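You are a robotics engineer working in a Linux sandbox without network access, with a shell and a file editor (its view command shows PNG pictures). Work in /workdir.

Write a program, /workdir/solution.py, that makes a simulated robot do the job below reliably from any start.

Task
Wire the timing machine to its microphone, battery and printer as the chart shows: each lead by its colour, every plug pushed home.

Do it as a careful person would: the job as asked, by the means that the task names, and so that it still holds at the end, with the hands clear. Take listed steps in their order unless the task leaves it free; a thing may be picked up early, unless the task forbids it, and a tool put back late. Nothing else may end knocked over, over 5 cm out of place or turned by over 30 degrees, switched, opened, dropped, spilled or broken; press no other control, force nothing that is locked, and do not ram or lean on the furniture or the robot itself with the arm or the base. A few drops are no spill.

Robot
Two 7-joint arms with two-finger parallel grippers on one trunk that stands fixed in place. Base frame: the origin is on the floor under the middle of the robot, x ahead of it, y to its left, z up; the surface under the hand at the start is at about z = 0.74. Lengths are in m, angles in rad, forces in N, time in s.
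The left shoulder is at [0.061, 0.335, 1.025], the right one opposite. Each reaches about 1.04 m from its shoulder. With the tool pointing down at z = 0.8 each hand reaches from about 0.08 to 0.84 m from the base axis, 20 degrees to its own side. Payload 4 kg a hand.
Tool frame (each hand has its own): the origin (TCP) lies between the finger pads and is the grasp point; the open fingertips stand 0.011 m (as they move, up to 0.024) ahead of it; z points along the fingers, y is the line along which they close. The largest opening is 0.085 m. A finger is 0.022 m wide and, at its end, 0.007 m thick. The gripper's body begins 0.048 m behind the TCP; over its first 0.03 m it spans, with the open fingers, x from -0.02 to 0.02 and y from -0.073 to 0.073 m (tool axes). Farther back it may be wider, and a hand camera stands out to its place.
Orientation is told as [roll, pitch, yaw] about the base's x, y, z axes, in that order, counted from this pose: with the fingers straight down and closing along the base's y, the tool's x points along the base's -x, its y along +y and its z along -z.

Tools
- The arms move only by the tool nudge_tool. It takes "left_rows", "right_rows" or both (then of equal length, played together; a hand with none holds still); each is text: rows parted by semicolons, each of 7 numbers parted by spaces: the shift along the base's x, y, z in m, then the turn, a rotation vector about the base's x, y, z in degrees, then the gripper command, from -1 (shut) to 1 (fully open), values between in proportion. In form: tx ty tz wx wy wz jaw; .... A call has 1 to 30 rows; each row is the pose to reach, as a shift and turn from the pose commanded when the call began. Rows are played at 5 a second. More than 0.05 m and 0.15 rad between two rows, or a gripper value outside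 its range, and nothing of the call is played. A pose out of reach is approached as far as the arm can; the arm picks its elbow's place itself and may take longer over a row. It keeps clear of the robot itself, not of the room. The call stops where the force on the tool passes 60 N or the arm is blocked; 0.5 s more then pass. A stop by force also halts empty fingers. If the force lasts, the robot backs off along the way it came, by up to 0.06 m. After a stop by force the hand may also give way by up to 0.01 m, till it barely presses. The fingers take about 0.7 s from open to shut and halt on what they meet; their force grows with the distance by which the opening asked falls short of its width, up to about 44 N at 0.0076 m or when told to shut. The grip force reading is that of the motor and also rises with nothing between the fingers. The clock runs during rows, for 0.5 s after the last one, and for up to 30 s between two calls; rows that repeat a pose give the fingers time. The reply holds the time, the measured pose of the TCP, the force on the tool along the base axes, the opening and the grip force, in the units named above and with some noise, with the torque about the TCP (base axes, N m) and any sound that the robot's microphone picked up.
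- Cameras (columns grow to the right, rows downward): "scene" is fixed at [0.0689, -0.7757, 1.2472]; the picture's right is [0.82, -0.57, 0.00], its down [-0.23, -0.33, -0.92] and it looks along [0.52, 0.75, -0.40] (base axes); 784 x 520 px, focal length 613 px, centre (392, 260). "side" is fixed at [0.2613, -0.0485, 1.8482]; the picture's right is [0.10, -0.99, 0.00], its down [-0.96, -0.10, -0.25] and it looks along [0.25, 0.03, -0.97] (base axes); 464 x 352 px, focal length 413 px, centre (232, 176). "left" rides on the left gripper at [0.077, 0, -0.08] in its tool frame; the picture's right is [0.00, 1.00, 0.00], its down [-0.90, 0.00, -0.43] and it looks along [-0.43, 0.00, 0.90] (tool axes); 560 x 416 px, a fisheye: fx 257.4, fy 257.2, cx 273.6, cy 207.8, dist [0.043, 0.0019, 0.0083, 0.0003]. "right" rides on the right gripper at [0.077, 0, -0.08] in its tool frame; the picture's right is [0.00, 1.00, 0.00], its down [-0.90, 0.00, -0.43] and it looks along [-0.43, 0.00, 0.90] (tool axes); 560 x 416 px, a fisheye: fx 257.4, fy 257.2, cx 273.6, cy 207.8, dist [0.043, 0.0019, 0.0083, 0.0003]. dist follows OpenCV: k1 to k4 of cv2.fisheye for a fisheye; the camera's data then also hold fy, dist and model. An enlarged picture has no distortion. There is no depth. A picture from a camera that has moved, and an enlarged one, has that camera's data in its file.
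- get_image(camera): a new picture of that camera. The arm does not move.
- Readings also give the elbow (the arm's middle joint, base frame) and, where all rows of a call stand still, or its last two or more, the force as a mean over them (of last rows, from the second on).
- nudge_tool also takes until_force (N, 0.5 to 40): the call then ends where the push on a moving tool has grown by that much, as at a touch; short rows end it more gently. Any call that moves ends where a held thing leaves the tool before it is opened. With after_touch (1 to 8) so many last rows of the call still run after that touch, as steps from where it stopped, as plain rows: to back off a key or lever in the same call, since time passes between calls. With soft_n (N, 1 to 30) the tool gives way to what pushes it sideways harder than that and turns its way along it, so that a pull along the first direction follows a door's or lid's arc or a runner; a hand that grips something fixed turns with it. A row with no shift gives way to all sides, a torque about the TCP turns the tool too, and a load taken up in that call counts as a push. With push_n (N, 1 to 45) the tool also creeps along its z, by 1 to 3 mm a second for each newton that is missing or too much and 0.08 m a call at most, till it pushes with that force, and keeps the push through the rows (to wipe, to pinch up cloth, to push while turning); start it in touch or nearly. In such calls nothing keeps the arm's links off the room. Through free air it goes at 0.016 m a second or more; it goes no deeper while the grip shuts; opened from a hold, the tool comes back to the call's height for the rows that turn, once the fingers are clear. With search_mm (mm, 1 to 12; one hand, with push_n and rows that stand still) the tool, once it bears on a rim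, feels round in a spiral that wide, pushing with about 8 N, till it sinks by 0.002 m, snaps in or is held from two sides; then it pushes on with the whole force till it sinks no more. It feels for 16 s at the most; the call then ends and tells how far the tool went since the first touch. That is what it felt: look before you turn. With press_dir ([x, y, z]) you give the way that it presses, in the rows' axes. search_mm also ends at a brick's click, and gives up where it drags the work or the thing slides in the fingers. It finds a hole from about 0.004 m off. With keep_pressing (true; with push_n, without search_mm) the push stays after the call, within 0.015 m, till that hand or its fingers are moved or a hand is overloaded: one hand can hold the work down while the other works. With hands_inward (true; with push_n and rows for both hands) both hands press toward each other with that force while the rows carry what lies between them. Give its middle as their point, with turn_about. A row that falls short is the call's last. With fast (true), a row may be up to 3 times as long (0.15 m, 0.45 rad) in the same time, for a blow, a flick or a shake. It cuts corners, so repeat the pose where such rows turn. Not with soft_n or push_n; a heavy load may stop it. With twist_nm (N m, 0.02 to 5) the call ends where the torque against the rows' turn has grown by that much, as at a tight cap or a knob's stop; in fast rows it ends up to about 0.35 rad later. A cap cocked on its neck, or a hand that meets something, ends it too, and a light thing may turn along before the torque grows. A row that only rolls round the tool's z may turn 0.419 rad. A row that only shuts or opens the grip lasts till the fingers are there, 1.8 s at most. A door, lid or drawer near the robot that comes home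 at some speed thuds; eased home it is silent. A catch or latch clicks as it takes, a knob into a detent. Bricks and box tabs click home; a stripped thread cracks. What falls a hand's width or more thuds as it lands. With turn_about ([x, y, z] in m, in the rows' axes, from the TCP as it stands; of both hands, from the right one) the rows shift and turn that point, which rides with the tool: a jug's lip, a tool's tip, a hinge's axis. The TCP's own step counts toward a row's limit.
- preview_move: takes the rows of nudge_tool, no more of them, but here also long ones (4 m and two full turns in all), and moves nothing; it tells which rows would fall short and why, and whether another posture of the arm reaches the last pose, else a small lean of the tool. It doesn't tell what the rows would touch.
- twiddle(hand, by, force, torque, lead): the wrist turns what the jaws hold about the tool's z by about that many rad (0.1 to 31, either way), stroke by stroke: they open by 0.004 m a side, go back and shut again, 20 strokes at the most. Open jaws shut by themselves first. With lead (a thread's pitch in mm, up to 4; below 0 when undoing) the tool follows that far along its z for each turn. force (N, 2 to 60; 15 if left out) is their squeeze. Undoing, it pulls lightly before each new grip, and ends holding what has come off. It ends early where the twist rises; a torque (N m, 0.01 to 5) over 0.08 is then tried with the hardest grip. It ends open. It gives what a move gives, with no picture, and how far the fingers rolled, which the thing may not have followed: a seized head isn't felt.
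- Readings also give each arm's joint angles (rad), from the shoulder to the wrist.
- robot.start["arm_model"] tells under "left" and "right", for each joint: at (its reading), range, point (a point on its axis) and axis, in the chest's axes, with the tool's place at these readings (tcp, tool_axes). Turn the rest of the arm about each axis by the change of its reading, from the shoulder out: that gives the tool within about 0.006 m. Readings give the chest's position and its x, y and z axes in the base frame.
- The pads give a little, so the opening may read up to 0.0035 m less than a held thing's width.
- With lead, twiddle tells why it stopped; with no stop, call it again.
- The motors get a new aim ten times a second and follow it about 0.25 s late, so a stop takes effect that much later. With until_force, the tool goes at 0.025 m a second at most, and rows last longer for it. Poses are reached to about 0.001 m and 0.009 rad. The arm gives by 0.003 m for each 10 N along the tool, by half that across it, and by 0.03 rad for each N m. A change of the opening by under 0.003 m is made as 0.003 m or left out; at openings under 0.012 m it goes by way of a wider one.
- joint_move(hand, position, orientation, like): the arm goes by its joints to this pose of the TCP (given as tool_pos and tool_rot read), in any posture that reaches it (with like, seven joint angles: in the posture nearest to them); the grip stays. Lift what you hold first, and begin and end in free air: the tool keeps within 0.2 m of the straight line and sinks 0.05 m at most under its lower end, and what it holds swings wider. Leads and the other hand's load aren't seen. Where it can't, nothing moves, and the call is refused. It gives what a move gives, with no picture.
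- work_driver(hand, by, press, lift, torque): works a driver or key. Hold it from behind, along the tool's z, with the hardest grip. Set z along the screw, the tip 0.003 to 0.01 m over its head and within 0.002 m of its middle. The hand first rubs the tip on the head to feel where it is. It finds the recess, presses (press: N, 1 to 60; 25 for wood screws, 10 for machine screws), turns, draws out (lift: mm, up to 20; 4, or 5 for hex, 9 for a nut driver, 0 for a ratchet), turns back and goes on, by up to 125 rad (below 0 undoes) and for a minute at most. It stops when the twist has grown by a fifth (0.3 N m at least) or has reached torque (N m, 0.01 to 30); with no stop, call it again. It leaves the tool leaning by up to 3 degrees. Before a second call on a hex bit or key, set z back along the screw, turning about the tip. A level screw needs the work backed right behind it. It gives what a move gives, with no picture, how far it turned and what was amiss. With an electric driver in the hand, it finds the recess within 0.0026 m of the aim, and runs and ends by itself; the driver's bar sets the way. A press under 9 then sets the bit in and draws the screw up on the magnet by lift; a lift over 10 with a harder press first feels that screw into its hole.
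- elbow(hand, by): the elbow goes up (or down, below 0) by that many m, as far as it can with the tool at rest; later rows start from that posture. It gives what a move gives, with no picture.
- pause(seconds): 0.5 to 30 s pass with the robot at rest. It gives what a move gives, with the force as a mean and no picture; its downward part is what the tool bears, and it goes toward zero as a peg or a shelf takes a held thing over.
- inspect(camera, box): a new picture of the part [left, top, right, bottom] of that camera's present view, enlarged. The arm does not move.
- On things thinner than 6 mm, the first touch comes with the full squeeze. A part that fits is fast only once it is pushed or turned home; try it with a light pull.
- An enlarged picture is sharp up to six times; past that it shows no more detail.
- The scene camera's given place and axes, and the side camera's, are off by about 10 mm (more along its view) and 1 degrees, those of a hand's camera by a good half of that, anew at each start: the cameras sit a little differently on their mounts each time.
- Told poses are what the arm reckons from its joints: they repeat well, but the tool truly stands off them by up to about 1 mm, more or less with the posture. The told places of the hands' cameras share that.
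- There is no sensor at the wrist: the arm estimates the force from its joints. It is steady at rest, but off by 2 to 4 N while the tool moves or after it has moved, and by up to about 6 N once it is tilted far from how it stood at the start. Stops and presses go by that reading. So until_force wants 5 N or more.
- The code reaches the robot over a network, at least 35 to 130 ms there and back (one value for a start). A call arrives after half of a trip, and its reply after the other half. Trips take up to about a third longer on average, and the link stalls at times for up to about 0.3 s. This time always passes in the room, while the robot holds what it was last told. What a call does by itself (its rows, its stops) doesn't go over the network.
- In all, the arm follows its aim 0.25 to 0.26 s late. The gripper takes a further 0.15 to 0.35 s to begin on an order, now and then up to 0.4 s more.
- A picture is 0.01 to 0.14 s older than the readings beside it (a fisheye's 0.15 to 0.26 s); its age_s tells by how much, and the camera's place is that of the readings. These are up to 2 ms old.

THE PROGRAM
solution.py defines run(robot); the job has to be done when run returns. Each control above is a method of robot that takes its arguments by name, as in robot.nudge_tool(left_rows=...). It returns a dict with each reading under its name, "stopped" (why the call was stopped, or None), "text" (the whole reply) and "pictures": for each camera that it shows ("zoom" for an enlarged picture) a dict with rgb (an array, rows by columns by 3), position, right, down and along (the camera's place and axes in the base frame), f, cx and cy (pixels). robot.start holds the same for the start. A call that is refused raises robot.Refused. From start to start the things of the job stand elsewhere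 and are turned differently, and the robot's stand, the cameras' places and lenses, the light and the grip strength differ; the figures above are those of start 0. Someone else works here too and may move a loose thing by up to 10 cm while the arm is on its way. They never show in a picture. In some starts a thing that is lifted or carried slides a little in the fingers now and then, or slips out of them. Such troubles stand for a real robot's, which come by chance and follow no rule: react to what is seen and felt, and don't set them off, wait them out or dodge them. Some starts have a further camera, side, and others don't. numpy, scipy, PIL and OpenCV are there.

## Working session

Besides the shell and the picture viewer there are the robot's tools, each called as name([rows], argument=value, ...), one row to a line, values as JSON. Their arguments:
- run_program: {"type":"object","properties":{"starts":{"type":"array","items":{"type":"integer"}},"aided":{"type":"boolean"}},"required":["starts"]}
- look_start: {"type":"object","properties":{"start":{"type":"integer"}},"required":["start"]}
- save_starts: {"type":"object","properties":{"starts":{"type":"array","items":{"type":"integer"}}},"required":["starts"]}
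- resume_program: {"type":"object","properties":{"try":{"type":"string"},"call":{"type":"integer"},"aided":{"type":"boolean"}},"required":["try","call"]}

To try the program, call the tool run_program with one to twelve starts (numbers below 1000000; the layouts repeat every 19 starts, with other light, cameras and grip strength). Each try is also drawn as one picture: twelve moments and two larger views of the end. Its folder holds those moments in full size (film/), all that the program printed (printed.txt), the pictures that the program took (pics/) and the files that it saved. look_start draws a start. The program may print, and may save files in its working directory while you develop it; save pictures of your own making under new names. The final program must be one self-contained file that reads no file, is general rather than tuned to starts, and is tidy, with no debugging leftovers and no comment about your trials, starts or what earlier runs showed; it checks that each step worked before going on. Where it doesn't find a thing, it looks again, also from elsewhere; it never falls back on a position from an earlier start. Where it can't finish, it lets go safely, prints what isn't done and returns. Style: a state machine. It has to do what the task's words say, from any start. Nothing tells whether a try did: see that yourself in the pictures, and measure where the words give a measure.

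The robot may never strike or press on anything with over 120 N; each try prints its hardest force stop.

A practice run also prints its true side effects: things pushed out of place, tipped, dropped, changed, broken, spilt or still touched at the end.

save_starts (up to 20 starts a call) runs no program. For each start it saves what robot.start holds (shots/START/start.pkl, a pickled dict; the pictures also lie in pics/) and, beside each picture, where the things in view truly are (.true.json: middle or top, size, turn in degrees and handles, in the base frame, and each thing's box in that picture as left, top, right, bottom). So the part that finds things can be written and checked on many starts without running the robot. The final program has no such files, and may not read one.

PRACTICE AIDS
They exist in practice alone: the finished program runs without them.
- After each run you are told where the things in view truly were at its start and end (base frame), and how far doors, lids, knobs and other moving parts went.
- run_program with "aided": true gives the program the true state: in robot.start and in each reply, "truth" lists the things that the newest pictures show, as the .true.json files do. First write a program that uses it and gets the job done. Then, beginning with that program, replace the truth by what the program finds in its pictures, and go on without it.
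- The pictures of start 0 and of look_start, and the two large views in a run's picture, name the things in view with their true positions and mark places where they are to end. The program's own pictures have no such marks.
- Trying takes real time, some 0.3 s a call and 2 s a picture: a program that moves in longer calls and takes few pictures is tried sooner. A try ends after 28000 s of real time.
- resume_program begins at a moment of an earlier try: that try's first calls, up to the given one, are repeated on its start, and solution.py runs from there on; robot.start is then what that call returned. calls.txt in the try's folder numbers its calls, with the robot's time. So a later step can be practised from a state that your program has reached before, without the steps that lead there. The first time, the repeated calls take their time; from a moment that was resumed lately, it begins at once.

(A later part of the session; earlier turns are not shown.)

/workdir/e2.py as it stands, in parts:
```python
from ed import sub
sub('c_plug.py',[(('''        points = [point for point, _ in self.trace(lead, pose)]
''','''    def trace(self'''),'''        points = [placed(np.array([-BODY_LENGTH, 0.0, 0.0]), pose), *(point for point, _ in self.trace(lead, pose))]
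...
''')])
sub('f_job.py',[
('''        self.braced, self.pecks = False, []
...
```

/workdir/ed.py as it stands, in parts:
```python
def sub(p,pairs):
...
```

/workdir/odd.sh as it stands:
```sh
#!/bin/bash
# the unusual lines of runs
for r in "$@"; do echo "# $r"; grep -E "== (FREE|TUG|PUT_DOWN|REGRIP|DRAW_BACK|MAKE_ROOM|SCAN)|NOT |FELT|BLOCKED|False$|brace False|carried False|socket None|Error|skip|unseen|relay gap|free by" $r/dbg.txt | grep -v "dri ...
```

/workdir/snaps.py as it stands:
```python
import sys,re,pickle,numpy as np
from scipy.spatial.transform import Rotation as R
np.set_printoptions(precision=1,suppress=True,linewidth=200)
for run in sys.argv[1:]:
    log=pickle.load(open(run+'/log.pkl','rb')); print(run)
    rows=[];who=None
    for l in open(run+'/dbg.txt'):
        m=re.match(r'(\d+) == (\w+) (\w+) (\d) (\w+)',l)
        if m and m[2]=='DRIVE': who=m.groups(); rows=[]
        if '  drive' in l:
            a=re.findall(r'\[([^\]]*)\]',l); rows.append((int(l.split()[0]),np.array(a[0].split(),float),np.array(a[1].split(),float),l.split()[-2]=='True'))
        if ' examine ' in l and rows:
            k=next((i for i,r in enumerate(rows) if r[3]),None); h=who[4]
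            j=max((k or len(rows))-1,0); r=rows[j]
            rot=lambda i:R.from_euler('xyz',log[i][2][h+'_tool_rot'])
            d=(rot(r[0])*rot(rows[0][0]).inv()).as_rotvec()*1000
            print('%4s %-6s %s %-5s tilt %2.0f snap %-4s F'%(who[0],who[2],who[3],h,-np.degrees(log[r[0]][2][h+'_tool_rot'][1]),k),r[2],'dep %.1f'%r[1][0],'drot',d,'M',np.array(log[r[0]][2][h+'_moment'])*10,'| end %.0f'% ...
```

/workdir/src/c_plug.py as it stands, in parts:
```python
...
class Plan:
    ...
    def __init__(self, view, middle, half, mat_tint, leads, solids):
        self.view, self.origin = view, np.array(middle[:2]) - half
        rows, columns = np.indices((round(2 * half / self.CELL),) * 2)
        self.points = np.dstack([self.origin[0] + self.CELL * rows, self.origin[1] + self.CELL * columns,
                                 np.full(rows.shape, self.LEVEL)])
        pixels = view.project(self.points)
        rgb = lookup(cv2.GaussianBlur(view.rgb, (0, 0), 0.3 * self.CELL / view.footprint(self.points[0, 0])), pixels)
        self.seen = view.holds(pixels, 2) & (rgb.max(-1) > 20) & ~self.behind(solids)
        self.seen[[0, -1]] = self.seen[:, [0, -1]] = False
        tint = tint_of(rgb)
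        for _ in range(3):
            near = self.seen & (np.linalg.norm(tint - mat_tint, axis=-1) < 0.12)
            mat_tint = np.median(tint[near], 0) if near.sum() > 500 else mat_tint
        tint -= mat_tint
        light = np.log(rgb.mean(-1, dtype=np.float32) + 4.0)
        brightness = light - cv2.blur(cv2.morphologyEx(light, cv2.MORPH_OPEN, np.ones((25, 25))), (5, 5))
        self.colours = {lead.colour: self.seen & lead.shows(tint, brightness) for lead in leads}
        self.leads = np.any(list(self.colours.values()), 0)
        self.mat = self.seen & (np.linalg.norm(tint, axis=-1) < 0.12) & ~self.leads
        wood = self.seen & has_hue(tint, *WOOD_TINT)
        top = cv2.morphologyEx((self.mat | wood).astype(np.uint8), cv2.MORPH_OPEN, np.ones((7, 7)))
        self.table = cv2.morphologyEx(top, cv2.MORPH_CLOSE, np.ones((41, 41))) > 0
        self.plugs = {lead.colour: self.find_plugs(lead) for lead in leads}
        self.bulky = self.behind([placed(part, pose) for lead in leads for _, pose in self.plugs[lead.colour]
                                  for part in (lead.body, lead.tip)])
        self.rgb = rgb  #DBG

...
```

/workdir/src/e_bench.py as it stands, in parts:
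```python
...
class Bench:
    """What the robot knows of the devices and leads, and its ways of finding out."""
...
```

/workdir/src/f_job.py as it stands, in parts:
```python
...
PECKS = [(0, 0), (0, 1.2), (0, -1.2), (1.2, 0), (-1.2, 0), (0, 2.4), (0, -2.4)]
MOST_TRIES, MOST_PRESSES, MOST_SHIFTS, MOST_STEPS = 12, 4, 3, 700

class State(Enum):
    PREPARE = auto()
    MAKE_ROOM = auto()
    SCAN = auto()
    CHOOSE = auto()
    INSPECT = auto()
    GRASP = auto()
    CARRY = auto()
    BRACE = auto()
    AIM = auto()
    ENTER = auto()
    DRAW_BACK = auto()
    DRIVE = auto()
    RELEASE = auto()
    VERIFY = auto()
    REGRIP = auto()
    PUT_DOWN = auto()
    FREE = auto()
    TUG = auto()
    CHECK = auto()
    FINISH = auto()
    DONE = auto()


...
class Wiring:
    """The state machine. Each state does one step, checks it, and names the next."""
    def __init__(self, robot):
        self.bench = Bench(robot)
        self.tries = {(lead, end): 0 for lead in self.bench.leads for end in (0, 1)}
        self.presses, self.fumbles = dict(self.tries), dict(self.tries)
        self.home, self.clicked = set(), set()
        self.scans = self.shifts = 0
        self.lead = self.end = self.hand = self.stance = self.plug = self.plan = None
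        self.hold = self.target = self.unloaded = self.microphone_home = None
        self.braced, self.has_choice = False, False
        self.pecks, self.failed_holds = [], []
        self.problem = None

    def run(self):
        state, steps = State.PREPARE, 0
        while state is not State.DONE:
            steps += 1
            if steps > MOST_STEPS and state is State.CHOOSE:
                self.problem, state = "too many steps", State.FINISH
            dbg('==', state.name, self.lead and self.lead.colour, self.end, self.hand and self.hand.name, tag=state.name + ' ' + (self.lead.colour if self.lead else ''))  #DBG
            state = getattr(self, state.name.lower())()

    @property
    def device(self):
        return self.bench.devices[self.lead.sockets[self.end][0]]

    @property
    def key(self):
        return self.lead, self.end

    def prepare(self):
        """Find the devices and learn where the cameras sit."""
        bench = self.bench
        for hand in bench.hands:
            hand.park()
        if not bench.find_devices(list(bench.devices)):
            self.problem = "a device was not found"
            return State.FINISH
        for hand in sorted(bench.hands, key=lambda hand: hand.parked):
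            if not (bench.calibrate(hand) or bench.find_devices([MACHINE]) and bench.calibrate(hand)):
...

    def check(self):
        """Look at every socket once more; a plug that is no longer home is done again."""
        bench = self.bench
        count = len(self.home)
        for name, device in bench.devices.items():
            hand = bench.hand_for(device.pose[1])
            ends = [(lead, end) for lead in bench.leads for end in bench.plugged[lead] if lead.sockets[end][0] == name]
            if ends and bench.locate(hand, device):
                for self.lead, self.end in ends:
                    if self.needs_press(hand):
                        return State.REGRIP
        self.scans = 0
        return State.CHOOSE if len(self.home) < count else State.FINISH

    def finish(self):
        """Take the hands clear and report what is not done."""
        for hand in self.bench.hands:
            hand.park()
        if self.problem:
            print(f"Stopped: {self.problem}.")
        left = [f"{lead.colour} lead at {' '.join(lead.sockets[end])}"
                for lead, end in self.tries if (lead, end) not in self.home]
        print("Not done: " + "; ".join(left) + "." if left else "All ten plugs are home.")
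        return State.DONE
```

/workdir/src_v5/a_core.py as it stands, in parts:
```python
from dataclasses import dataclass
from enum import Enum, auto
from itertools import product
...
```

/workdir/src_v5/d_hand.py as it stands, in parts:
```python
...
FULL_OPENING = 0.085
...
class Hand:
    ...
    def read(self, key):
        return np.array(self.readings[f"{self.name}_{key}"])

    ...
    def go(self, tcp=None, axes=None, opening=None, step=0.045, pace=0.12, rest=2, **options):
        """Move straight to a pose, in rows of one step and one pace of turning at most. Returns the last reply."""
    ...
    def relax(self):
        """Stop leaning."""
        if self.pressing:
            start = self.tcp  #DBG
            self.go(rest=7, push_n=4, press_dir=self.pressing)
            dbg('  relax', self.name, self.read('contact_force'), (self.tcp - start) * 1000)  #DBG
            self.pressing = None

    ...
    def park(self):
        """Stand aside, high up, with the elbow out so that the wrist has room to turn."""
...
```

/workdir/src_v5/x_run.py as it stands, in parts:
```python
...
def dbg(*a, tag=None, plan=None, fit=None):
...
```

run_program(starts=[34,49,50,41,42,43,44,45,46,47,48,51])

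```text
start 34: the program ran to its end; ended at 1029 s after 650 calls; force stops 0; side effects: none; picture: runs/021_start34/film.png
truly, at the start (base frame, m): yellow lead middle [0.368, 0.367, 0.743]; yellow plug middle [0.466, 0.428, 0.746], turned -79.0 degrees; yellow plug middle [0.482, 0.346, 0.746], turned -79.0 degrees; blue lead middle [0.379, 0.13, 0.743]; blue plug middle [0.493, 0.142, 0.746], turned -105.0 degrees; blue plug middle [0.468, 0.062, 0.746], turned -106.0 degrees; red lead middle [0.285, 0.16, 0.743]; red plug middle [0.398, 0.198, 0.746], turned -92.0 degrees; red plug middle [0.379, 0.115, 0.746], turned -88.0 degrees; white lead middle [0.239, 0.081, 0.742]; white plug middle [0.338, 0.068, 0.745], turned -125.0 degrees; white plug middle [0.322, -0.005, 0.745], turned -120.0 degrees; green lead middle [0.313, -0.259, 0.743]; green plug middle [0.382, -0.171, 0.746], turned -61.0 degrees; green plug middle [0.424, -0.244, 0.746], turned -60.0 degrees; battery pack middle [0.597, -0.049, 0.775], turned -85.0 degrees
truly, at the end (base frame, m): yellow lead middle [0.452, 0.291, 0.761]; yellow plug middle [0.553, 0.366, 0.78], turned -95.0 degrees; yellow plug middle [0.551, 0.216, 0.78], turned -85.0 degrees; blue lead middle [0.445, 0.237, 0.76]; blue plug middle [0.54, 0.315, 0.78], turned -94.0 degrees; blue plug middle [0.547, 0.166, 0.78], turned -86.0 degrees; red lead middle [0.442, 0.059, 0.762]; red plug middle [0.549, 0.115, 0.78], turned -85.0 degrees; red plug middle [0.52, -0.03, 0.78], turned -85.0 degrees; white lead middle [0.445, -0.038, 0.767]; white plug middle [0.553, 0.066, 0.78], turned -85.0 degrees; white plug middle [0.514, -0.159, 0.78], turned -107.0 degrees; green lead middle [0.413,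 -0.131, 0.761]; green plug middle [0.525, -0.082, 0.78], turned -85.0 degrees; green plug middle [0.499, -0.208, 0.78], turned -107.0 degrees; microphone stand middle [0.611, 0.335, 0.797], turned -95.0 degrees
All ten plugs are home.

start 49: the program ran to its end; ended at 1162 s after 713 calls; force stops 0; side effects: none; picture: runs/021_start49/film.png
truly, at the start (base frame, m): yellow lead middle [0.351, 0.3, 0.743]; yellow plug middle [0.434, 0.381, 0.746], turned -67.0 degrees; yellow plug middle [0.467, 0.304, 0.746], turned -67.0 degrees; blue lead middle [0.349, 0.158, 0.743]; blue plug middle [0.463, 0.157, 0.746], turned -112.0 degrees; blue plug middle [0.431, 0.079, 0.746], turned -112.0 degrees; red lead middle [0.396, 0.097, 0.744]; red plug middle [0.508, 0.106, 0.746], turned -107.0 degrees; red plug middle [0.483, 0.026, 0.746], turned -107.0 degrees; white lead middle [0.37, -0.111, 0.744]; white plug middle [0.445, -0.028, 0.745], turned -64.0 degrees; white plug middle [0.482, -0.103, 0.745], turned -64.0 degrees; green lead middle [0.315, -0.2, 0.743]; green plug middle [0.421, -0.163, 0.746], turned -95.0 degrees; green plug middle [0.417, -0.246, 0.746], turned -94.0 degrees; timing machine middle [0.612, 0.132, 0.811], turned -95.0 degrees
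truly, at the end (base frame, m): yellow lead middle [0.472, 0.29, 0.761]; yellow plug middle [0.586, 0.355, 0.78], turned -86.0 degrees; yellow plug middle [0.561, 0.212, 0.78], turned -95.0 degrees; blue lead middle [0.465, 0.245, 0.762]; blue plug middle [0.581, 0.303, 0.78], turned -86.0 degrees; blue plug middle [0.548, 0.163, 0.78], turned -95.0 degrees; red lead middle [0.454, 0.052, 0.761]; red plug middle [0.542, 0.113, 0.78], turned -95.0 degrees; red plug middle [0.562, -0.024, 0.78], turned -92.0 degrees; white lead middle [0.475, -0.061, 0.765]; white plug middle [0.537, 0.062, 0.78], turned -92.0 degrees; white plug middle [0.58, -0.175, 0.78], turned -96.0 degrees; green lead middle [0.473, -0.142, 0.761]; green plug middle [0.561, -0.076, 0.78], turned -91.0 degrees; green plug middle [0.575, -0.227, 0.78], turned -96.0 degrees; microphone stand middle [0.648, 0.334, 0.797], turned -86.0 degrees
All ten plugs are home.

start 50: the program ran to its end; ended at 1080 s after 664 calls; force stops 0; side effects: none; picture: runs/021_start50/film.png
truly, at the start (base frame, m): yellow lead middle [0.372, 0.36, 0.743]; yellow plug middle [0.488, 0.367, 0.746], turned -108.0 degrees; yellow plug middle [0.462, 0.287, 0.746], turned -108.0 degrees; blue lead middle [0.361, 0.176, 0.743]; blue plug middle [0.475, 0.18, 0.746], turned -110.0 degrees; blue plug middle [0.447, 0.101, 0.746], turned -110.0 degrees; red lead middle [0.407, 0.079, 0.744]; red plug middle [0.515, 0.075, 0.746], turned -112.0 degrees; red plug middle [0.484, -0.003, 0.746], turned -112.0 degrees; white lead middle [0.302, 0.005, 0.742]; white plug middle [0.414, 0.003, 0.745], turned -113.0 degrees; white plug middle [0.381, -0.074, 0.745], turned -113.0 degrees; green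 lead middle [0.333, -0.243, 0.743]; green plug middle [0.445, -0.231, 0.746], turned -106.0 degrees; green plug middle [0.422, -0.311, 0.746], turned -106.0 degrees; battery pack middle [0.625, -0.096, 0.775], turned -89.0 degrees
truly, at the end (base frame, m): yellow lead middle [0.488, 0.257, 0.763]; yellow plug middle [0.608, 0.32, 0.78], turned -96.0 degrees; yellow plug middle [0.569, 0.174, 0.78], turned -87.0 degrees; blue lead middle [0.48, 0.205, 0.761]; blue plug middle [0.593, 0.269, 0.78], turned -95.0 degrees; blue plug middle [0.563, 0.124, 0.78], turned -88.0 degrees; red lead middle [0.462, 0.007, 0.76]; red plug middle [0.564, 0.073, 0.78], turned -87.0 degrees; red plug middle [0.55, -0.072, 0.78], turned -89.0 degrees; white lead middle [0.467, -0.087, 0.763]; white plug middle [0.567, 0.024, 0.779], turned -87.0 degrees; white plug middle [0.541, -0.199, 0.78], turned -93.0 degrees; green lead middle [0.446, -0.184, 0.76]; green plug middle [0.552, -0.124, 0.78], turned -88.0 degrees; green plug middle [0.539, -0.251, 0.78], turned -92.0 degrees; microphone stand middle [0.665, 0.287, 0.797], turned -96.0 degrees
All ten plugs are home.

start 41: the program ran to its end; ended at 1073 s after 682 calls; force stops 0; side effects: none; picture: runs/021_start41/film.png
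truly, at the start (base frame, m): yellow lead middle [0.353, 0.326, 0.743]; yellow plug middle [0.469, 0.333, 0.747], turned -108.0 degrees; yellow plug middle [0.443, 0.253, 0.746], turned -108.0 degrees; blue lead middle [0.446, 0.342, 0.743]; blue plug middle [0.558, 0.361, 0.746], turned -102.0 degrees; blue plug middle [0.54, 0.279, 0.746], turned -102.0 degrees; red lead middle [0.446, 0.085, 0.744]; red plug middle [0.537, 0.151, 0.746], turned -78.0 degrees; red plug middle [0.557, 0.069, 0.746], turned -76.0 degrees; white lead middle [0.435, 0.061, 0.743]; white plug middle [0.537, 0.115, 0.745], turned -81.0 degrees; white plug middle [0.539, 0.031, 0.745], turned -84.0 degrees; green lead middle [0.444, -0.132, 0.743]; green plug middle [0.548, -0.088, 0.746], turned -89.0 degrees; green plug middle [0.549, -0.172, 0.746], turned -89.0 degrees; timing machine middle [0.691, 0.2, 0.811], turned -91.0 degrees
truly, at the end (base frame, m): yellow lead middle [0.521, 0.343, 0.761]; yellow plug middle [0.613, 0.417, 0.78], turned -87.0 degrees; yellow plug middle [0.634, 0.276, 0.78], turned -91.0 degrees; blue lead middle [0.515, 0.288, 0.761]; blue plug middle [0.607, 0.365, 0.78], turned -86.0 degrees; blue plug middle [0.624, 0.226, 0.78], turned -91.0 degrees; red lead middle [0.517, 0.105, 0.761]; red plug middle [0.621, 0.176, 0.78], turned -90.0 degrees; red plug middle [0.609, 0.028, 0.78], turned -89.0 degrees; white lead middle [0.522, 0.017, 0.764]; white plug middle [0.62, 0.125, 0.78], turned -89.0 degrees; white plug middle [0.595, -0.105, 0.78], turned -96.0 degrees; green lead middle [0.501, -0.082, 0.76]; green plug middle [0.61, -0.024, 0.78], turned -89.0 degrees; green plug middle [0.59, -0.157, 0.78], turned -96.0 degrees; microphone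 stand middle [0.674, 0.395, 0.797], turned -87.0 degrees
All ten plugs are home.

start 42: the program ran to its end; ended at 1056 s after 640 calls; force stops 0; side effects: none; picture: runs/021_start42/film.png
truly, at the start (base frame, m): yellow lead middle [0.382, 0.347, 0.743]; yellow plug middle [0.488, 0.396, 0.746], turned -86.0 degrees; yellow plug middle [0.493, 0.312, 0.746], turned -86.0 degrees; blue lead middle [0.406, 0.212, 0.743]; blue plug middle [0.512, 0.253, 0.746], turned -90.0 degrees; blue plug middle [0.512, 0.169, 0.746], turned -90.0 degrees; red lead middle [0.337, 0.167, 0.744]; red plug middle [0.445, 0.198, 0.746], turned -95.0 degrees; red plug middle [0.437, 0.114, 0.746], turned -96.0 degrees; white lead middle [0.403, -0.101, 0.743]; white plug middle [0.476, -0.076, 0.745], turned -63.0 degrees; white plug middle [0.514, -0.151, 0.745], turned -63.0 degrees; green lead middle [0.309, -0.139, 0.742]; green plug middle [0.421, -0.134, 0.746], turned -110.0 degrees; green plug middle [0.393, -0.213, 0.746], turned -110.0 degrees; microphone stand middle [0.62, 0.333, 0.797], turned -87.0 degrees
truly, at the end (base frame, m): yellow lead middle [0.454, 0.286, 0.764]; yellow plug middle [0.56, 0.356, 0.78], turned -87.0 degrees; yellow plug middle [0.556, 0.214, 0.78], turned -92.0 degrees; blue lead middle [0.449, 0.236, 0.761]; blue plug middle [0.554, 0.304, 0.78], turned -87.0 degrees; blue plug middle [0.546, 0.165, 0.78], turned -93.0 degrees; red lead middle [0.45, 0.047, 0.76]; red plug middle [0.543, 0.114, 0.78], turned -91.0 degrees; red plug middle [0.556, -0.014, 0.779], turned -91.0 degrees; white lead middle [0.473, -0.043, 0.765]; white plug middle [0.541, 0.064, 0.78], turned -91.0 degrees; white plug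 middle [0.559, -0.168, 0.78], turned -83.0 degrees; green lead middle [0.464, -0.149, 0.76]; green plug middle [0.555, -0.066, 0.78], turned -91.0 degrees; green plug middle [0.566, -0.22, 0.78], turned -82.0 degrees; microphone stand middle [0.621, 0.333, 0.797], turned -87.0 degrees
All ten plugs are home.

start 43: the program ran to its end; ended at 1005 s after 638 calls; force stops 0; side effects: none; picture: runs/021_start43/film.png
truly, at the start (base frame, m): yellow lead middle [0.43, 0.382, 0.743]; yellow plug middle [0.546, 0.383, 0.746], turned -111.0 degrees; yellow plug middle [0.516, 0.304, 0.747], turned -111.0 degrees; blue lead middle [0.486, 0.287, 0.743]; blue plug middle [0.594, 0.325, 0.746], turned -92.0 degrees; blue plug middle [0.59, 0.241, 0.746], turned -92.0 degrees; red lead middle [0.402, 0.186, 0.743]; red plug middle [0.511, 0.213, 0.746], turned -98.0 degrees; red plug middle [0.5, 0.129, 0.746], turned -98.0 degrees; white lead middle [0.405, -0.005, 0.743]; white plug middle [0.499, 0.055, 0.745], turned -80.0 degrees; white plug middle [0.514, -0.027, 0.745], turned -80.0 degrees; green lead middle [0.483, -0.309, 0.743]; green plug middle [0.547, -0.216, 0.746], turned -57.0 degrees; green plug middle [0.593, -0.286, 0.746], turned -57.0 degrees; battery pack middle [0.681, -0.053, 0.775], turned -92.0 degrees
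truly, at the end (base frame, m): yellow lead middle [0.541, 0.278, 0.764]; yellow plug middle [0.64, 0.346, 0.78], turned -87.0 degrees; yellow plug middle [0.649, 0.212, 0.78], turned -95.0 degrees; blue lead middle [0.534, 0.23, 0.76]; blue plug middle [0.634, 0.293, 0.78], turned -87.0 degrees; blue plug middle [0.637, 0.164, 0.78], turned -96.0 degrees; red lead middle [0.521, 0.054, 0.761]; red plug middle [0.631, 0.113, 0.78], turned -94.0 degrees; red plug middle [0.607, -0.024, 0.78], turned -93.0 degrees; white lead middle [0.54, -0.053, 0.762]; white plug middle [0.626, 0.063, 0.78], turned -92.0 degrees; white plug middle [0.619, -0.172, 0.78], turned -87.0 degrees; green lead middle [0.517, -0.155, 0.76]; green plug middle [0.605, -0.076, 0.78], turned -92.0 degrees; green plug middle [0.624, -0.224, 0.78], turned -86.0 degrees; black seal ring middle [0.66, -0.651, 0.758], turned -90.0 degrees
All ten plugs are home.

start 44: the program ran to its end; ended at 1058 s after 665 calls; force stops 0; side effects: none; picture: runs/021_start44/film.png
truly, at the start (base frame, m): yellow lead middle [0.312, 0.16, 0.743]; yellow plug middle [0.403, 0.233, 0.746], turned -73.0 degrees; yellow plug middle [0.427, 0.152, 0.746], turned -73.0 degrees; blue lead middle [0.383, 0.022, 0.743]; blue plug middle [0.475, 0.09, 0.746], turned -75.0 degrees; blue plug middle [0.496, 0.009, 0.746], turned -75.0 degrees; red lead middle [0.37, -0.048, 0.748]; red plug middle [0.482, -0.036, 0.746], turned -110.0 degrees; red plug middle [0.454, -0.115, 0.746], turned -110.0 degrees; white lead middle [0.263, -0.061, 0.742]; white plug middle [0.371, -0.092, 0.745], turned -128.0 degrees; white plug middle [0.319, -0.158, 0.745], turned -128.0 degrees; green lead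 middle [0.343, -0.412, 0.743]; green plug middle [0.398, -0.314, 0.746], turned -51.0 degrees; green plug middle [0.45, -0.38, 0.746], turned -51.0 degrees; strip printer middle [0.61, -0.341, 0.787], turned -89.0 degrees
truly, at the end (base frame, m): yellow lead middle [0.445, 0.134, 0.764]; yellow plug middle [0.526, 0.211, 0.78], turned -87.0 degrees; yellow plug middle [0.569, 0.071, 0.78], turned -99.0 degrees; blue lead middle [0.438, 0.079, 0.76]; blue plug middle [0.519, 0.158, 0.78], turned -88.0 degrees; blue plug middle [0.553, 0.022, 0.78], turned -98.0 degrees; red lead middle [0.434, -0.089, 0.762]; red plug middle [0.544, -0.027, 0.78], turned -98.0 degrees; red plug middle [0.516, -0.167, 0.78], turned -97.0 degrees; white lead middle [0.453, -0.193, 0.771]; white plug middle [0.537, -0.077, 0.78], turned -97.0 degrees; white plug middle [0.535, -0.316, 0.78], turned -90.0 degrees; green lead middle [0.427, -0.297, 0.761]; green plug middle [0.511, -0.219, 0.78], turned -96.0 degrees; green plug middle [0.537, -0.368, 0.78], turned -89.0 degrees; strip printer middle [0.61, -0.341, 0.787], turned -89.0 degrees
All ten plugs are home.

start 45: the program ran to its end; ended at 1075 s after 682 calls; force stops 0; side effects: none; picture: runs/021_start45/film.png
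truly, at the start (base frame, m): yellow lead middle [0.32, 0.332, 0.743]; yellow plug middle [0.383, 0.429, 0.746], turned -55.0 degrees; yellow plug middle [0.432, 0.36, 0.746], turned -54.0 degrees; blue lead middle [0.317, 0.217, 0.743]; blue plug middle [0.398, 0.297, 0.746], turned -67.0 degrees; blue plug middle [0.431, 0.22, 0.746], turned -67.0 degrees; red lead middle [0.318, 0.116, 0.743]; red plug middle [0.422, 0.158, 0.746], turned -90.0 degrees; red plug middle [0.422, 0.074, 0.746], turned -90.0 degrees; white lead middle [0.386, 0.043, 0.744]; white plug middle [0.49, 0.07, 0.745], turned -94.0 degrees; white plug middle [0.484, -0.013, 0.745], turned -94.0 degrees; green lead middle [0.25, -0.073, 0.742]; green plug middle [0.346, -0.016, 0.746], turned -82.0 degrees; green plug middle [0.359, -0.099, 0.746], turned -82.0 degrees; microphone stand middle [0.571, 0.385, 0.797], turned -80.0 degrees
truly, at the end (base frame, m): yellow lead middle [0.395, 0.335, 0.763]; yellow plug middle [0.498, 0.41, 0.78], turned -80.0 degrees; yellow plug middle [0.498, 0.272, 0.78], turned -89.0 degrees; blue lead middle [0.394, 0.282, 0.76]; blue plug middle [0.498, 0.357, 0.78], turned -80.0 degrees; blue plug middle [0.491, 0.222, 0.78], turned -88.0 degrees; red lead middle [0.415, 0.093, 0.761]; red plug middle [0.49, 0.172, 0.78], turned -88.0 degrees; red plug middle [0.534, 0.032, 0.78], turned -96.0 degrees; white lead middle [0.433, -0.001, 0.764]; white plug middle [0.491, 0.121, 0.78], turned -85.0 degrees; white plug middle [0.545, -0.109, 0.78], turned -95.0 degrees; green lead middle [0.437, -0.089, 0.761]; green plug middle [0.529, -0.02, 0.78], turned -96.0 degrees; green plug middle [0.543, -0.161, 0.78], turned -94.0 degrees; microphone stand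 middle [0.561, 0.394, 0.797], turned -80.0 degrees
All ten plugs are home.

start 46: the program ran to its end; ended at 1037 s after 665 calls; force stops 0; side effects: none; picture: runs/021_start46/film.png
truly, at the start (base frame, m): yellow lead middle [0.346, 0.166, 0.743]; yellow plug middle [0.45, 0.216, 0.746], turned -86.0 degrees; yellow plug middle [0.457, 0.132, 0.746], turned -86.0 degrees; blue lead middle [0.325, 0.03, 0.743]; blue plug middle [0.431, 0.071, 0.746], turned -90.0 degrees; blue plug middle [0.43, -0.013, 0.746], turned -90.0 degrees; red lead middle [0.333, -0.137, 0.743]; red plug middle [0.413, -0.058, 0.746], turned -67.0 degrees; red plug middle [0.445, -0.135, 0.746], turned -67.0 degrees; white lead middle [0.342, -0.253, 0.746]; white plug middle [0.439, -0.2, 0.745], turned -85.0 degrees; white plug middle [0.447, -0.283, 0.745], turned -85.0 degrees; green lead middle [0.231, -0.268, 0.74]; green plug middle [0.328, -0.213, 0.746], turned -83.0 degrees; green plug middle [0.339, -0.296, 0.746], turned -83.0 degrees; timing machine middle [0.58, -0.001, 0.811], turned -93.0 degrees
truly, at the end (base frame, m): yellow lead middle [0.418, 0.137, 0.761]; yellow plug middle [0.518, 0.207, 0.78], turned -82.0 degrees; yellow plug middle [0.525, 0.076, 0.78], turned -93.0 degrees; blue lead middle [0.414, 0.088, 0.761]; blue plug middle [0.517, 0.154, 0.78], turned -82.0 degrees; blue plug middle [0.514, 0.027, 0.78], turned -92.0 degrees; red lead middle [0.413, -0.096, 0.76]; red plug middle [0.51, -0.023, 0.78], turned -92.0 degrees; red plug middle [0.511, -0.173, 0.78], turned -90.0 degrees; white lead middle [0.436, -0.19, 0.766]; white plug middle [0.507, -0.073, 0.78], turned -91.0 degrees; white plug middle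 [0.535, -0.304, 0.78], turned -95.0 degrees; green lead middle [0.422, -0.294, 0.761]; green plug middle [0.512, -0.225, 0.78], turned -90.0 degrees; green plug middle [0.532, -0.356, 0.78], turned -94.0 degrees; strip printer middle [0.608, -0.336, 0.787], turned -94.0 degrees
All ten plugs are home.

start 47: the program ran to its end; ended at 1071 s after 652 calls; force stops 0; side effects: none; picture: runs/021_start47/film.png
truly, at the start (base frame, m): yellow lead middle [0.469, 0.201, 0.743]; yellow plug middle [0.551, 0.284, 0.746], turned -66.0 degrees; yellow plug middle [0.584, 0.207, 0.746], turned -64.0 degrees; blue lead middle [0.453, 0.091, 0.743]; blue plug middle [0.564, 0.119, 0.746], turned -93.0 degrees; blue plug middle [0.553, 0.05, 0.746], turned -94.0 degrees; red lead middle [0.535, -0.103, 0.743]; red plug middle [0.643, -0.083, 0.746], turned -99.0 degrees; red plug middle [0.629, -0.167, 0.746], turned -105.0 degrees; white lead middle [0.538, -0.094, 0.745]; white plug middle [0.639, -0.05, 0.745], turned -89.0 degrees; white plug middle [0.643, -0.134, 0.745], turned -90.0 degrees; green lead middle [0.521, -0.289, 0.743]; green plug middle [0.634, -0.282, 0.746], turned -109.0 degrees; green plug middle [0.607, -0.361, 0.746], turned -109.0 degrees
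truly, at the end (base frame, m): yellow lead middle [0.615, 0.2, 0.761]; yellow plug middle [0.727, 0.282, 0.78], turned -76.0 degrees; yellow plug middle [0.703, 0.117, 0.78], turned -95.0 degrees; blue lead middle [0.613, 0.156, 0.762]; blue plug middle [0.731, 0.23, 0.78], turned -77.0 degrees; blue plug middle [0.69, 0.068, 0.78], turned -96.0 degrees; red lead middle [0.586, -0.071, 0.762]; red plug middle [0.683, 0.017, 0.78], turned -94.0 degrees; red plug middle [0.669, -0.123, 0.78], turned -89.0 degrees; white lead middle [0.605, -0.13, 0.767]; white plug middle [0.678, -0.032, 0.779], turned -95.0 degrees; white plug middle [0.699, -0.266, 0.78], turned -116.0 degrees; green lead middle [0.576, -0.233, 0.761]; green plug middle [0.67, -0.175, 0.78], turned -89.0 degrees; green plug middle [0.677, -0.313, 0.78], turned -115.0 degrees
All ten plugs are home.

start 48: the program ran to its end; ended at 1051 s after 678 calls; force stops 0; side effects: none; picture: runs/021_start48/film.png
truly, at the start (base frame, m): yellow lead middle [0.442, 0.278, 0.743]; yellow plug middle [0.545, 0.332, 0.746], turned -84.0 degrees; yellow plug middle [0.555, 0.248, 0.746], turned -84.0 degrees; blue lead middle [0.392, 0.107, 0.743]; blue plug middle [0.5, 0.144, 0.746], turned -93.0 degrees; blue plug middle [0.496, 0.06, 0.746], turned -93.0 degrees; red lead middle [0.385, -0.085, 0.744]; red plug middle [0.465, -0.008, 0.746], turned -63.0 degrees; red plug middle [0.492, -0.067, 0.746], turned -62.0 degrees; white lead middle [0.403, -0.163, 0.743]; white plug middle [0.512, -0.151, 0.745], turned -107.0 degrees; white plug middle [0.493, -0.23, 0.745], turned -105.0 degrees; green lead middle [0.307, -0.166, 0.742]; green plug middle [0.418, -0.162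, 0.746], turned -105.0 degrees; green plug middle [0.391, -0.243, 0.746], turned -116.0 degrees; timing machine middle [0.644, 0.045, 0.811], turned -83.0 degrees
truly, at the end (base frame, m): yellow lead middle [0.491, 0.187, 0.763]; yellow plug middle [0.606, 0.258, 0.78], turned -92.0 degrees; yellow plug middle [0.577, 0.113, 0.78], turned -83.0 degrees; blue lead middle [0.486, 0.138, 0.76]; blue plug middle [0.596, 0.207, 0.78], turned -92.0 degrees; blue plug middle [0.574, 0.063, 0.78], turned -84.0 degrees; red lead middle [0.467, -0.056, 0.76]; red plug middle [0.579, 0.012, 0.78], turned -83.0 degrees; red plug middle [0.551, -0.125, 0.78], turned -85.0 degrees; white lead middle [0.488, -0.148, 0.767]; white plug middle [0.585, -0.037, 0.78], turned -83.0 degrees; white plug middle [0.571, -0.26, 0.78], turned -92.0 degrees; green lead middle [0.464, -0.25, 0.761]; green plug middle [0.557, -0.177, 0.78], turned -84.0 degrees; green plug middle [0.57, -0.311, 0.78], turned -92.0 degrees; strip printer middle [0.644, -0.287, 0.787], turned -91.0 degrees
All ten plugs are home.

start 51: the program ran to its end; ended at 1040 s after 659 calls; force stops 0; side effects: none; picture: runs/021_start51/film.png
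truly, at the start (base frame, m): yellow lead middle [0.396, 0.37, 0.743]; yellow plug middle [0.511, 0.355, 0.746], turned -119.0 degrees; yellow plug middle [0.471, 0.281, 0.746], turned -119.0 degrees; blue lead middle [0.439, 0.26, 0.743]; blue plug middle [0.553, 0.262, 0.746], turned -111.0 degrees; blue plug middle [0.523, 0.183, 0.746], turned -111.0 degrees; red lead middle [0.472, 0.051, 0.743]; red plug middle [0.575, 0.096, 0.746], turned -88.0 degrees; red plug middle [0.578, 0.013, 0.746], turned -88.0 degrees; white lead middle [0.474, -0.109, 0.743]; white plug middle [0.558, -0.036, 0.745], turned -71.0 degrees; white plug middle [0.585, -0.115, 0.745], turned -71.0 degrees; green lead middle [0.472, -0.228, 0.743]; green plug middle [0.564, -0.163, 0.746], turned -77.0 degrees; green plug middle [0.583, -0.245, 0.746], turned -77.0 degrees; strip printer middle [0.707, -0.195, 0.787], turned -91.0 degrees
truly, at the end (base frame, m): yellow lead middle [0.52, 0.278, 0.764]; yellow plug middle [0.623, 0.359, 0.78], turned -90.0 degrees; yellow plug middle [0.619, 0.208, 0.78], turned -80.0 degrees; blue lead middle [0.518, 0.226, 0.76]; blue plug middle [0.614, 0.307, 0.78], turned -90.0 degrees; blue plug middle [0.619, 0.158, 0.78], turned -81.0 degrees; red lead middle [0.535, 0.042, 0.76]; red plug middle [0.627, 0.108, 0.78], turned -79.0 degrees; red plug middle [0.643, -0.015, 0.78], turned -101.0 degrees; white lead middle [0.549, -0.059, 0.764]; white plug middle [0.636, 0.059, 0.78], turned -78.0 degrees; white plug middle [0.637, -0.169, 0.78], turned -91.0 degrees; green lead middle [0.538, -0.137, 0.761]; green plug middle [0.633, -0.066, 0.78], turned -101.0 degrees; green plug middle [0.636, -0.221, 0.78], turned -91.0 degrees; microphone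 stand middle [0.683, 0.332, 0.797], turned -90.0 degrees
All ten plugs are home.
```

```bash
cd /workdir && rm -rf src_v6 && cp -r src src_v6 && ./odd.sh runs/021_start* | cut -c1-900; python3 snaps.py runs/021_start* | awk '/^runs/{r=$1;next} {e=$NF; if (e<-1.0||e>1.5|| $0~/None/) print r, $0}' | cut -c1-200; ls runs/021_start47/film | head -20
```

```text
# runs/021_start34
68 == SCAN None None None;291 == SCAN red 0 right;563 overhead [ 0.508 0.085 0.746 -0.852 0. ] 0.9259 False;563 == FREE blue 1 right;564 free by right [0.472 0.126 0.745] -0.8520 0.0000 0.0140 0.0000;570 relay gap 0.003;
# runs/021_start41
22 skip (0.16, 0, 2, 0);23 skip (0.22, -25, 22, -20);64 == SCAN None None None;506 overhead [ 0.443 0.244 0.746 -1.181 0. ] 0.9375 False;558 == FREE yellow 1 left;559 free by left [0.438 0.257 0.746] -1.1788 0.0000 0.0220 0.0000;565 relay gap 0.013;584 overhead [ 0.517 0.332 0.746 -0.013 0. ] 0.8889 False;584 == FREE yellow 1 left;585 free by left [0.46 0.336 0.745] -0.4238 0.0000 0.0140 0.0000;591 relay gap 0.003;
# runs/021_start42
68 == SCAN None None None;
# runs/021_start43
25 skip (0.22, -25, 22, -20);66 == SCAN None None None;
# runs/021_start44
68 == SCAN None None None;131 overhead [ 0.409 -0.305 0.745 0.667 0. ] 0.8400 False;396 overhead [ 0.384 -0.098 0.745 0.751 0. ] 0.8248 False;401 overhead [ 0.384 -0.098 0.745 0.75 0. ] 0.8540 False;401 == FREE white 0 left;402 free by left [ 0.345 -0.136 0.745] 1.0291 0.0000 0.0140 0.0000;408 relay gap 0.003;522 overhead [0.487 0.093 0.746 0.191 0. ] 0.6812 False;522 == FREE blue 0 right;523 free by right [0.411 0.077 0.745] 0.2957 0.0000 0.0140 0.0000;529 relay gap 0.003;
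# runs/021_start45
25 skip (0.22, -25, 22, -20);66 == MAKE_ROOM None None None;84 == SCAN None None left;531 overhead [0.41 0.303 0.746 0.404 0. ] 0.9805 False;591 overhead [0.409 0.303 0.746 0.4 0. ] 0.9808 False;591 == FREE blue 0 right;592 free by right [0.352 0.279 0.745] 0.4524 0.0000 0.0140 0.3491;598 relay gap 0.003;
# runs/021_start46
68 == SCAN None None None;191 overhead [ 0.443 0.07 0.746 -0.005 0. ] 1.0000 False;510 overhead [ 0.443 -0.014 0.746 -0.004 0. ] 1.0000 False;510 == FREE blue 1 right;511 free by right [ 0.389 -0.014 0.745] -0.0045 0.0000 0.0140 0.0000;517 relay gap 0.003;578 overhead [ 0.443 0.07 0.746 -0.029 0. ] 1.0000 False;578 == FREE blue 0 right;579 free by right [0.389 0.072 0.745] -0.0026 0.0000 0.0140 0.0000;585 relay gap 0.003;
# runs/021_start47
25 skip (0.22, -25, 22, -20);66 == MAKE_ROOM None None None;89 == SCAN None None left;
# runs/021_start48
68 == MAKE_ROOM None None None;86 == SCAN None None left;150 overhead [0.546 0.337 0.746 0.826 0. ] 1.0000 False;532 == FREE white 0 right;533 free by right [ 0.482 -0.157 0.745] 0.1929 0.0000 0.0140 0.0000;539 relay gap 0.003;
# runs/021_start49
25 skip (0.22, -25, 22, -20);66 == MAKE_ROOM None None None;84 == SCAN None None left;321 == SCAN white 0 right;500 overhead [ 0.442 0.074 0.746 -0.413 0. ] 0.9051 False;500 == FREE blue 1 right;501 free by right [0.393 0.098 0.745] -0.7795 0.0000 0.0140 0.0000;507 relay gap 0.003;623 overhead [ 0.486 -0.152 0.745 -1.124 0. ] 1.0000 False;623 == FREE green 0 left;623 == TUG green 0 left;628 free by right [ 0.423 -0.082 0.745] 0.3587 0.0000 0.0140 0.0000;634 relay gap 0.003;
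# runs/021_start50
68 == SCAN None None None;241 == MAKE_ROOM red 0 right;578 overhead [ 0.43 -0.003 0.745 -0.396 -0. ] 0.6571 False;578 == FREE white 0 right;579 free by right [0.38 0.015 0.745] 0.1427 0.0000 0.0140 0.0000;585 relay gap 0.003;
# runs/021_start51
68 == SCAN None None None;492 overhead [ 0.485 0.211 0.746 -1.197 0. ] 1.0000 False;497 overhead [ 0.579 -0.159 0.745 0.169 0. ] 0.7025 False;497 == FREE green 0 left;498 free by left [ 0.526 -0.168 0.745] 0.1515 0.0000 0.0140 0.0000;504 relay gap 0.003;560 overhead [ 0.485 0.211 0.746 -1.196 0. ] 0.9922 False;560 == FREE yellow 1 left;561 free by left [0.461 0.269 0.745] -1.1437 0.0000 0.0140 0.0000;567 relay gap 0.003;
runs/021_start49  462 blue   0 right tilt 33 snap 6    F [22.9  5.4 -2.8] dep -3.5 drot [-3.6  4.8 -1.2] M [-1.3 -1.4 -0.5] | end 25 ex 1.517
00_0s.png
01_44s.png
02_78s.png
03_114s.png
04_170s.png
05_239s.png
06_369s.png
07_518s.png
08_679s.png
09_796s.png
10_932s.png
11_1071s.png
```

View /workdir/runs/021_start47/film.png

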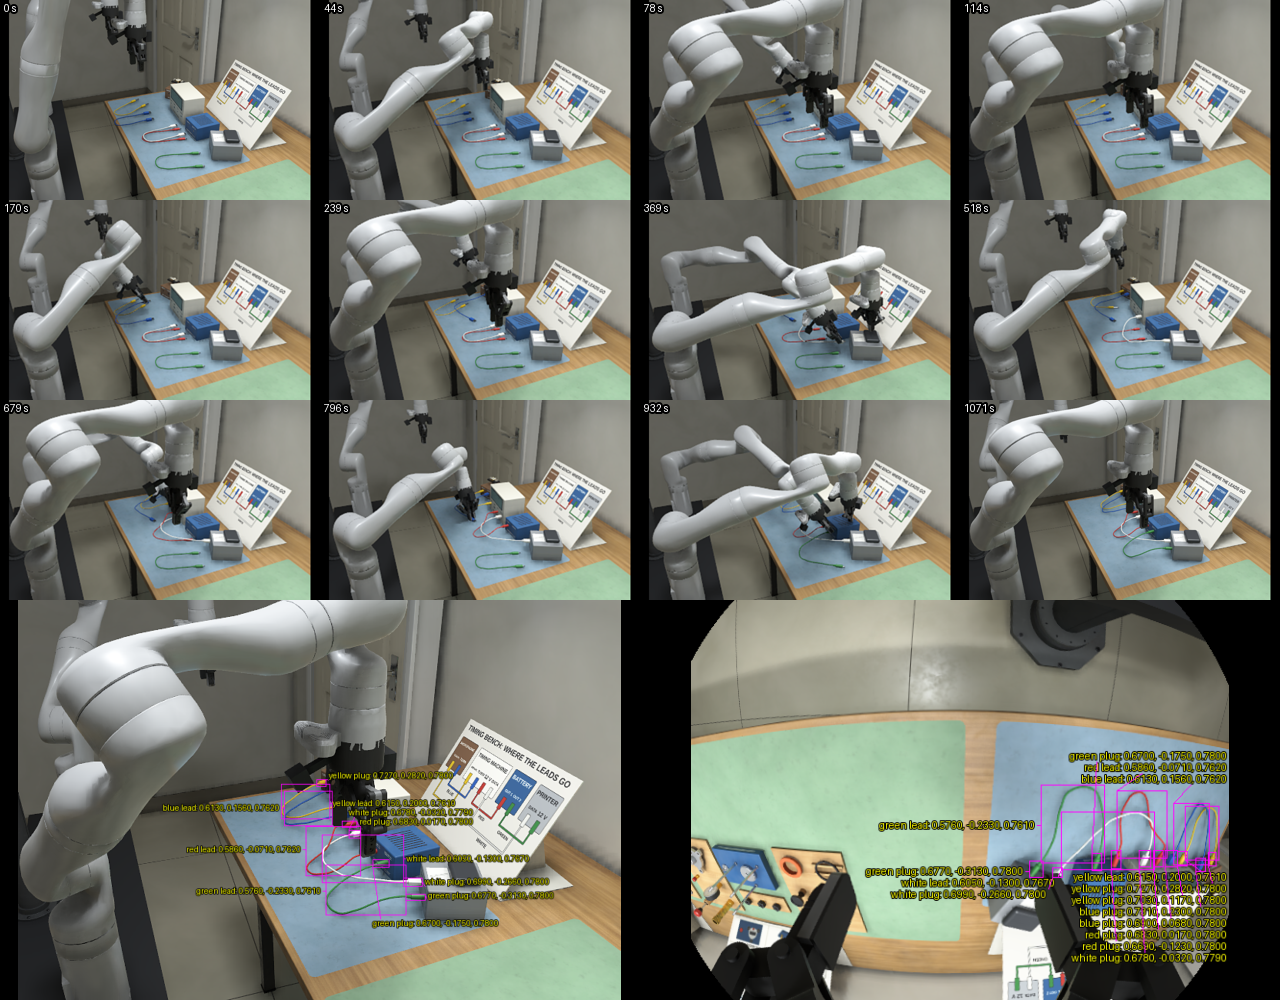

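```bash
cd /workdir && cat > e3.py <<'E'
from ed import sub
sub('a_core.py',[('''from dataclasses import dataclass
''','''"""Wire the timing machine to its microphone, battery and printer.

The hand cameras find each device by its printed front and each plug by its colour and outline. One hand takes
a plug by its body, sights it against its socket and pushes it home while the other holds the device down.
Every plug is looked at after the push and once more at the end. The state machine is the class Wiring.
"""
from dataclasses import dataclass
''')])
sub('c_plug.py',[
('''        self.mat = self.seen & (np.linalg.norm(tint, axis=-1) < 0.12) & ~self.leads''','''        mat = self.seen & (np.linalg.norm(tint, axis=-1) < 0.12) & ~self.leads'''),
('''(self.mat | wood)''','''(mat | wood)'''),
('''        self.rgb = rgb  #DBG''','''        self.rgb, self.mat = rgb, mat  #DBG'''),
])
sub('f_job.py',[
('''MOST_TRIES, MOST_PRESSES, MOST_SHIFTS, MOST_STEPS = 12, 4, 3, 700''','''MOST_TRIES, MOST_PRESSES, MOST_SHIFTS, MOST_FAULTS, MOST_STEPS = 12, 4, 3, 4, 700'''),
('''    CHECK = auto()
''','''    LET_GO = auto()
    CHECK = auto()
'''),
('''        self.bench = Bench(robot)
''','''        self.robot, self.bench = robot, Bench(robot)
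'''),
('''        self.scans = self.shifts = 0
''','''        self.scans = self.shifts = self.faults = 0
'''),
('''            state = getattr(self, state.name.lower())()
''','''            try:
                state = getattr(self, state.name.lower())()
            except (self.robot.Refused, ValueError, IndexError, cv2.error) as error:
                dbg('Error', _tb.format_exc())  #DBG
                state = self.after_fault(state, error)
        if self.problem:
            print(f"Stopped: {self.problem}.")
        left = [f"{lead.colour} lead at {' '.join(lead.sockets[end])}"
                for lead, end in self.tries if (lead, end) not in self.home]
        print("Not done: " + "; ".join(left) + "." if left else "All ten plugs are home.")

    def after_fault(self, state, error):
        """The state that follows one which broke off."""
        self.faults += 1
        if self.faults >= MOST_FAULTS or state in (State.PREPARE, State.LET_GO):
            self.problem = f"the step {state.name} broke off ({error})"
        return {State.CARRY: State.PUT_DOWN, State.AIM: State.PUT_DOWN, State.DRIVE: State.RELEASE,
                State.LET_GO: State.FINISH, State.FINISH: State.DONE}.get(state, State.LET_GO)
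'''),
('''            if steps > MOST_STEPS and state is State.CHOOSE:
                self.problem, state = "too many steps", State.FINISH
''','''            if steps > MOST_STEPS:
                self.problem = "too many steps"
            if self.problem and state is State.CHOOSE:
                state = State.FINISH
'''),
('''    def check(self):
''','''    def let_go(self):
        """Stop pressing, open the fingers where they are and take the hands away."""
        for hand in self.bench.hands:
            hand.relax()
        if self.hand is not None:
            self.hand.go(opening=min(self.hand.read("finger_gap") + 0.010, FULL_OPENING))
        for hand in sorted(self.bench.hands, key=lambda hand: hand is self.hand):
            hand.park()
        return State.CHOOSE

    def check(self):
'''),
(('''        """Take the hands clear and report what is not done."""''',None),'''        """Take the hands clear."""
        for hand in self.bench.hands:
            hand.park()
        return State.DONE
'''),
])
E
python3 e3.py
cat > final.sh <<'E'
#!/bin/bash
cd /workdir
{ cat src/[a-f]_*.py | grep -v '#DBG'; printf '\n\ndef run(robot):\n    Wiring(robot).run()\n'; } > ${1:-solution.py}
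E
chmod +x final.sh && ./final.sh /tmp/final.py && python3 -m py_compile /tmp/final.py && wc -l /tmp/final.py && (python3 -m pyflakes /tmp/final.py; python3 -m pycodestyle --max-line-length=120 /tmp/final.py) 2>&1 | head; awk 'length>120{print FNR": "length": "$0}' /tmp/final.py; grep -n "dbg\|DBG\|open(\|pickle\|print(" /tmp/final.py; grep -h "goal" runs/021_start*/dbg.txt runs/020_start*/dbg.txt
```

```text
1813 /tmp/final.py
python3.13: No module named pyflakes
python3.13: No module named pycodestyle
232: 123:                 _, score, _, (column, row) = cv2.minMaxLoc(cv2.matchTemplate(strip, pattern, cv2.TM_CCORR) / energy ** 0.5)
635: 125:         return {colour for colour, cells in self.colours.items() if colour != lead.colour and self.at(cells, line).sum() > 2}
948: 121:         return self.clearance(pose, opening) > 0.004 and np.all(hand_distance(np.reshape(plugs, (-1, 3)), *pose) > 0.007)
977: 121:                     cost = 3 * abs(tilt - GRIP_TILTS[0]) + 3 * abs(roll) - 200 * min(room, 0.012) - 20 * min(slack, 0.04)
1038: 122:         ends = [(lead, end) for lead in self.leads for end in self.open_ends(lead) if lead.sockets[end][0] == device.name]
1327: 121:         grip, there = max(grips, key=lambda poses: min(hand.slack(*poses) / 4, bench.clearance(poses[0], 0.082, device)))
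1596: 125:         """Push the plug on in short steps, straight and without side load, until it has snapped in and bears on its seat."""
1615: 127:             if hand.go(hand.tcp + aside + (advance - aside @ ahead) * ahead, wiggle @ straight, step=0.002, rest=3)["stopped"]:
1724: 121:         room = cv2.distanceTransform((plan.table & plan.seen & ~(plan.leads & ~moving)).astype(np.uint8), cv2.DIST_L2, 5)
1755: 125:         """Take the lead at a point and move its plug: back along the cable, then to a goal. Returns whether it was tried."""
79:    def footprint(self, point):
280:        spread = np.hypot(blur, 0.8 * view.footprint(self.point(across, height, pose)))
413:        marks = np.arange(0, run[-1], 0.0006 / view.footprint(pose[:3]))
418:        clear = [cv2.pointPolygonTest(sleeve, (float(u), float(v)), True) * view.footprint(pose[:3]) < -0.0007
428:        step = 0.0001 / view.footprint(pose[:3])
453:                return ((view.project(placed(points, p)) - found) * normals).sum(1) * view.footprint(prior[:3])
524:        rgb = lookup(cv2.GaussianBlur(view.rgb, (0, 0), 0.3 * self.CELL / view.footprint(self.points[0, 0])), pixels)
944:    def is_open(self, pose, opening):
1276:            print(f"Stopped: {self.problem}.")
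1279:        print("Not done: " + "; ".join(left) + "." if left else "All ten plugs are home.")
1426:            if slack > spare and self.bench.is_open(grip, lead.opening):
1678:        while not self.bench.is_open(lead.grip(np.array([*plug[:2], TABLE, *plug[3:]]), self.stance.tilt), 0.1):
1747:            if hand.slack(*poses) > 0 and all(bench.is_open(pose, opening) for pose in poses):
68 goal [0.516 0.374 0.177 0.   ] [0.506 0.384 0.176 0.   ]
68 goal [0.76  0.211 0.566 0.   ] [0.733 0.257 0.249 0.   ]
70 goal [0.608 0.226 0.076 0.   ] [ 0.609  0.231 -0.031  0.   ]
68 goal [0.601 0.316 0.163 0.   ] [0.59  0.332 0.059 0.   ]
243 goal [ 0.609  0.289 -0.002 -0.   ] [ 0.609  0.294 -0.105  0.   ]
68 goal [ 0.76   0.211  0.562 -0.   ] [0.734 0.258 0.248 0.   ]
68 goal [0.602 0.316 0.164 0.   ] [ 0.601  0.327 -0.047  0.   ]
70 goal [ 0.561  0.278  0.041 -0.   ] [ 0.562  0.289 -0.169  0.   ]
```

```bash
cd /workdir && cat > unused.py <<'E'
import ast,re,sys
src=open(sys.argv[1]).read(); T=ast.parse(src)
loads=[n.id for n in ast.walk(T) if isinstance(n,ast.Name) and isinstance(n.ctx,ast.Load)]
attrs=[n.attr for n in ast.walk(T) if isinstance(n,ast.Attribute) and isinstance(n.ctx,ast.Load)]
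for n in ast.walk(T):
    if isinstance(n,(ast.FunctionDef,ast.ClassDef)) and n.name not in loads+attrs and n.name.upper() not in attrs and not n.name.startswith('__'): print('def',n.name)
    if isinstance(n,ast.Attribute) and isinstance(n.ctx,ast.Store) and n.attr not in attrs: print('attr',n.attr,n.lineno)
    if isinstance(n,ast.FunctionDef):
        L={m.id for m in ast.walk(n) if isinstance(m,ast.Name) and isinstance(m.ctx,ast.Load)}
        for m in ast.walk(n):
            if isinstance(m,ast.Name) and isinstance(m.ctx,ast.Store) and m.id not in L and m.id!='_': print('local',n.name,m.id,m.lineno)
        for a in n.args.args:
            if a.arg not in L and a.arg!='self': print('arg',n.name,a.arg)
for n in T.body:
    if isinstance(n,ast.Assign):
        for m in ast.walk(n.targets[0]):
            if isinstance(m,ast.Name) and m.id not in loads: print('const',m.id)
E
sleep 2; python3 unused.py /tmp/final.py
```

```text
(no output)
```

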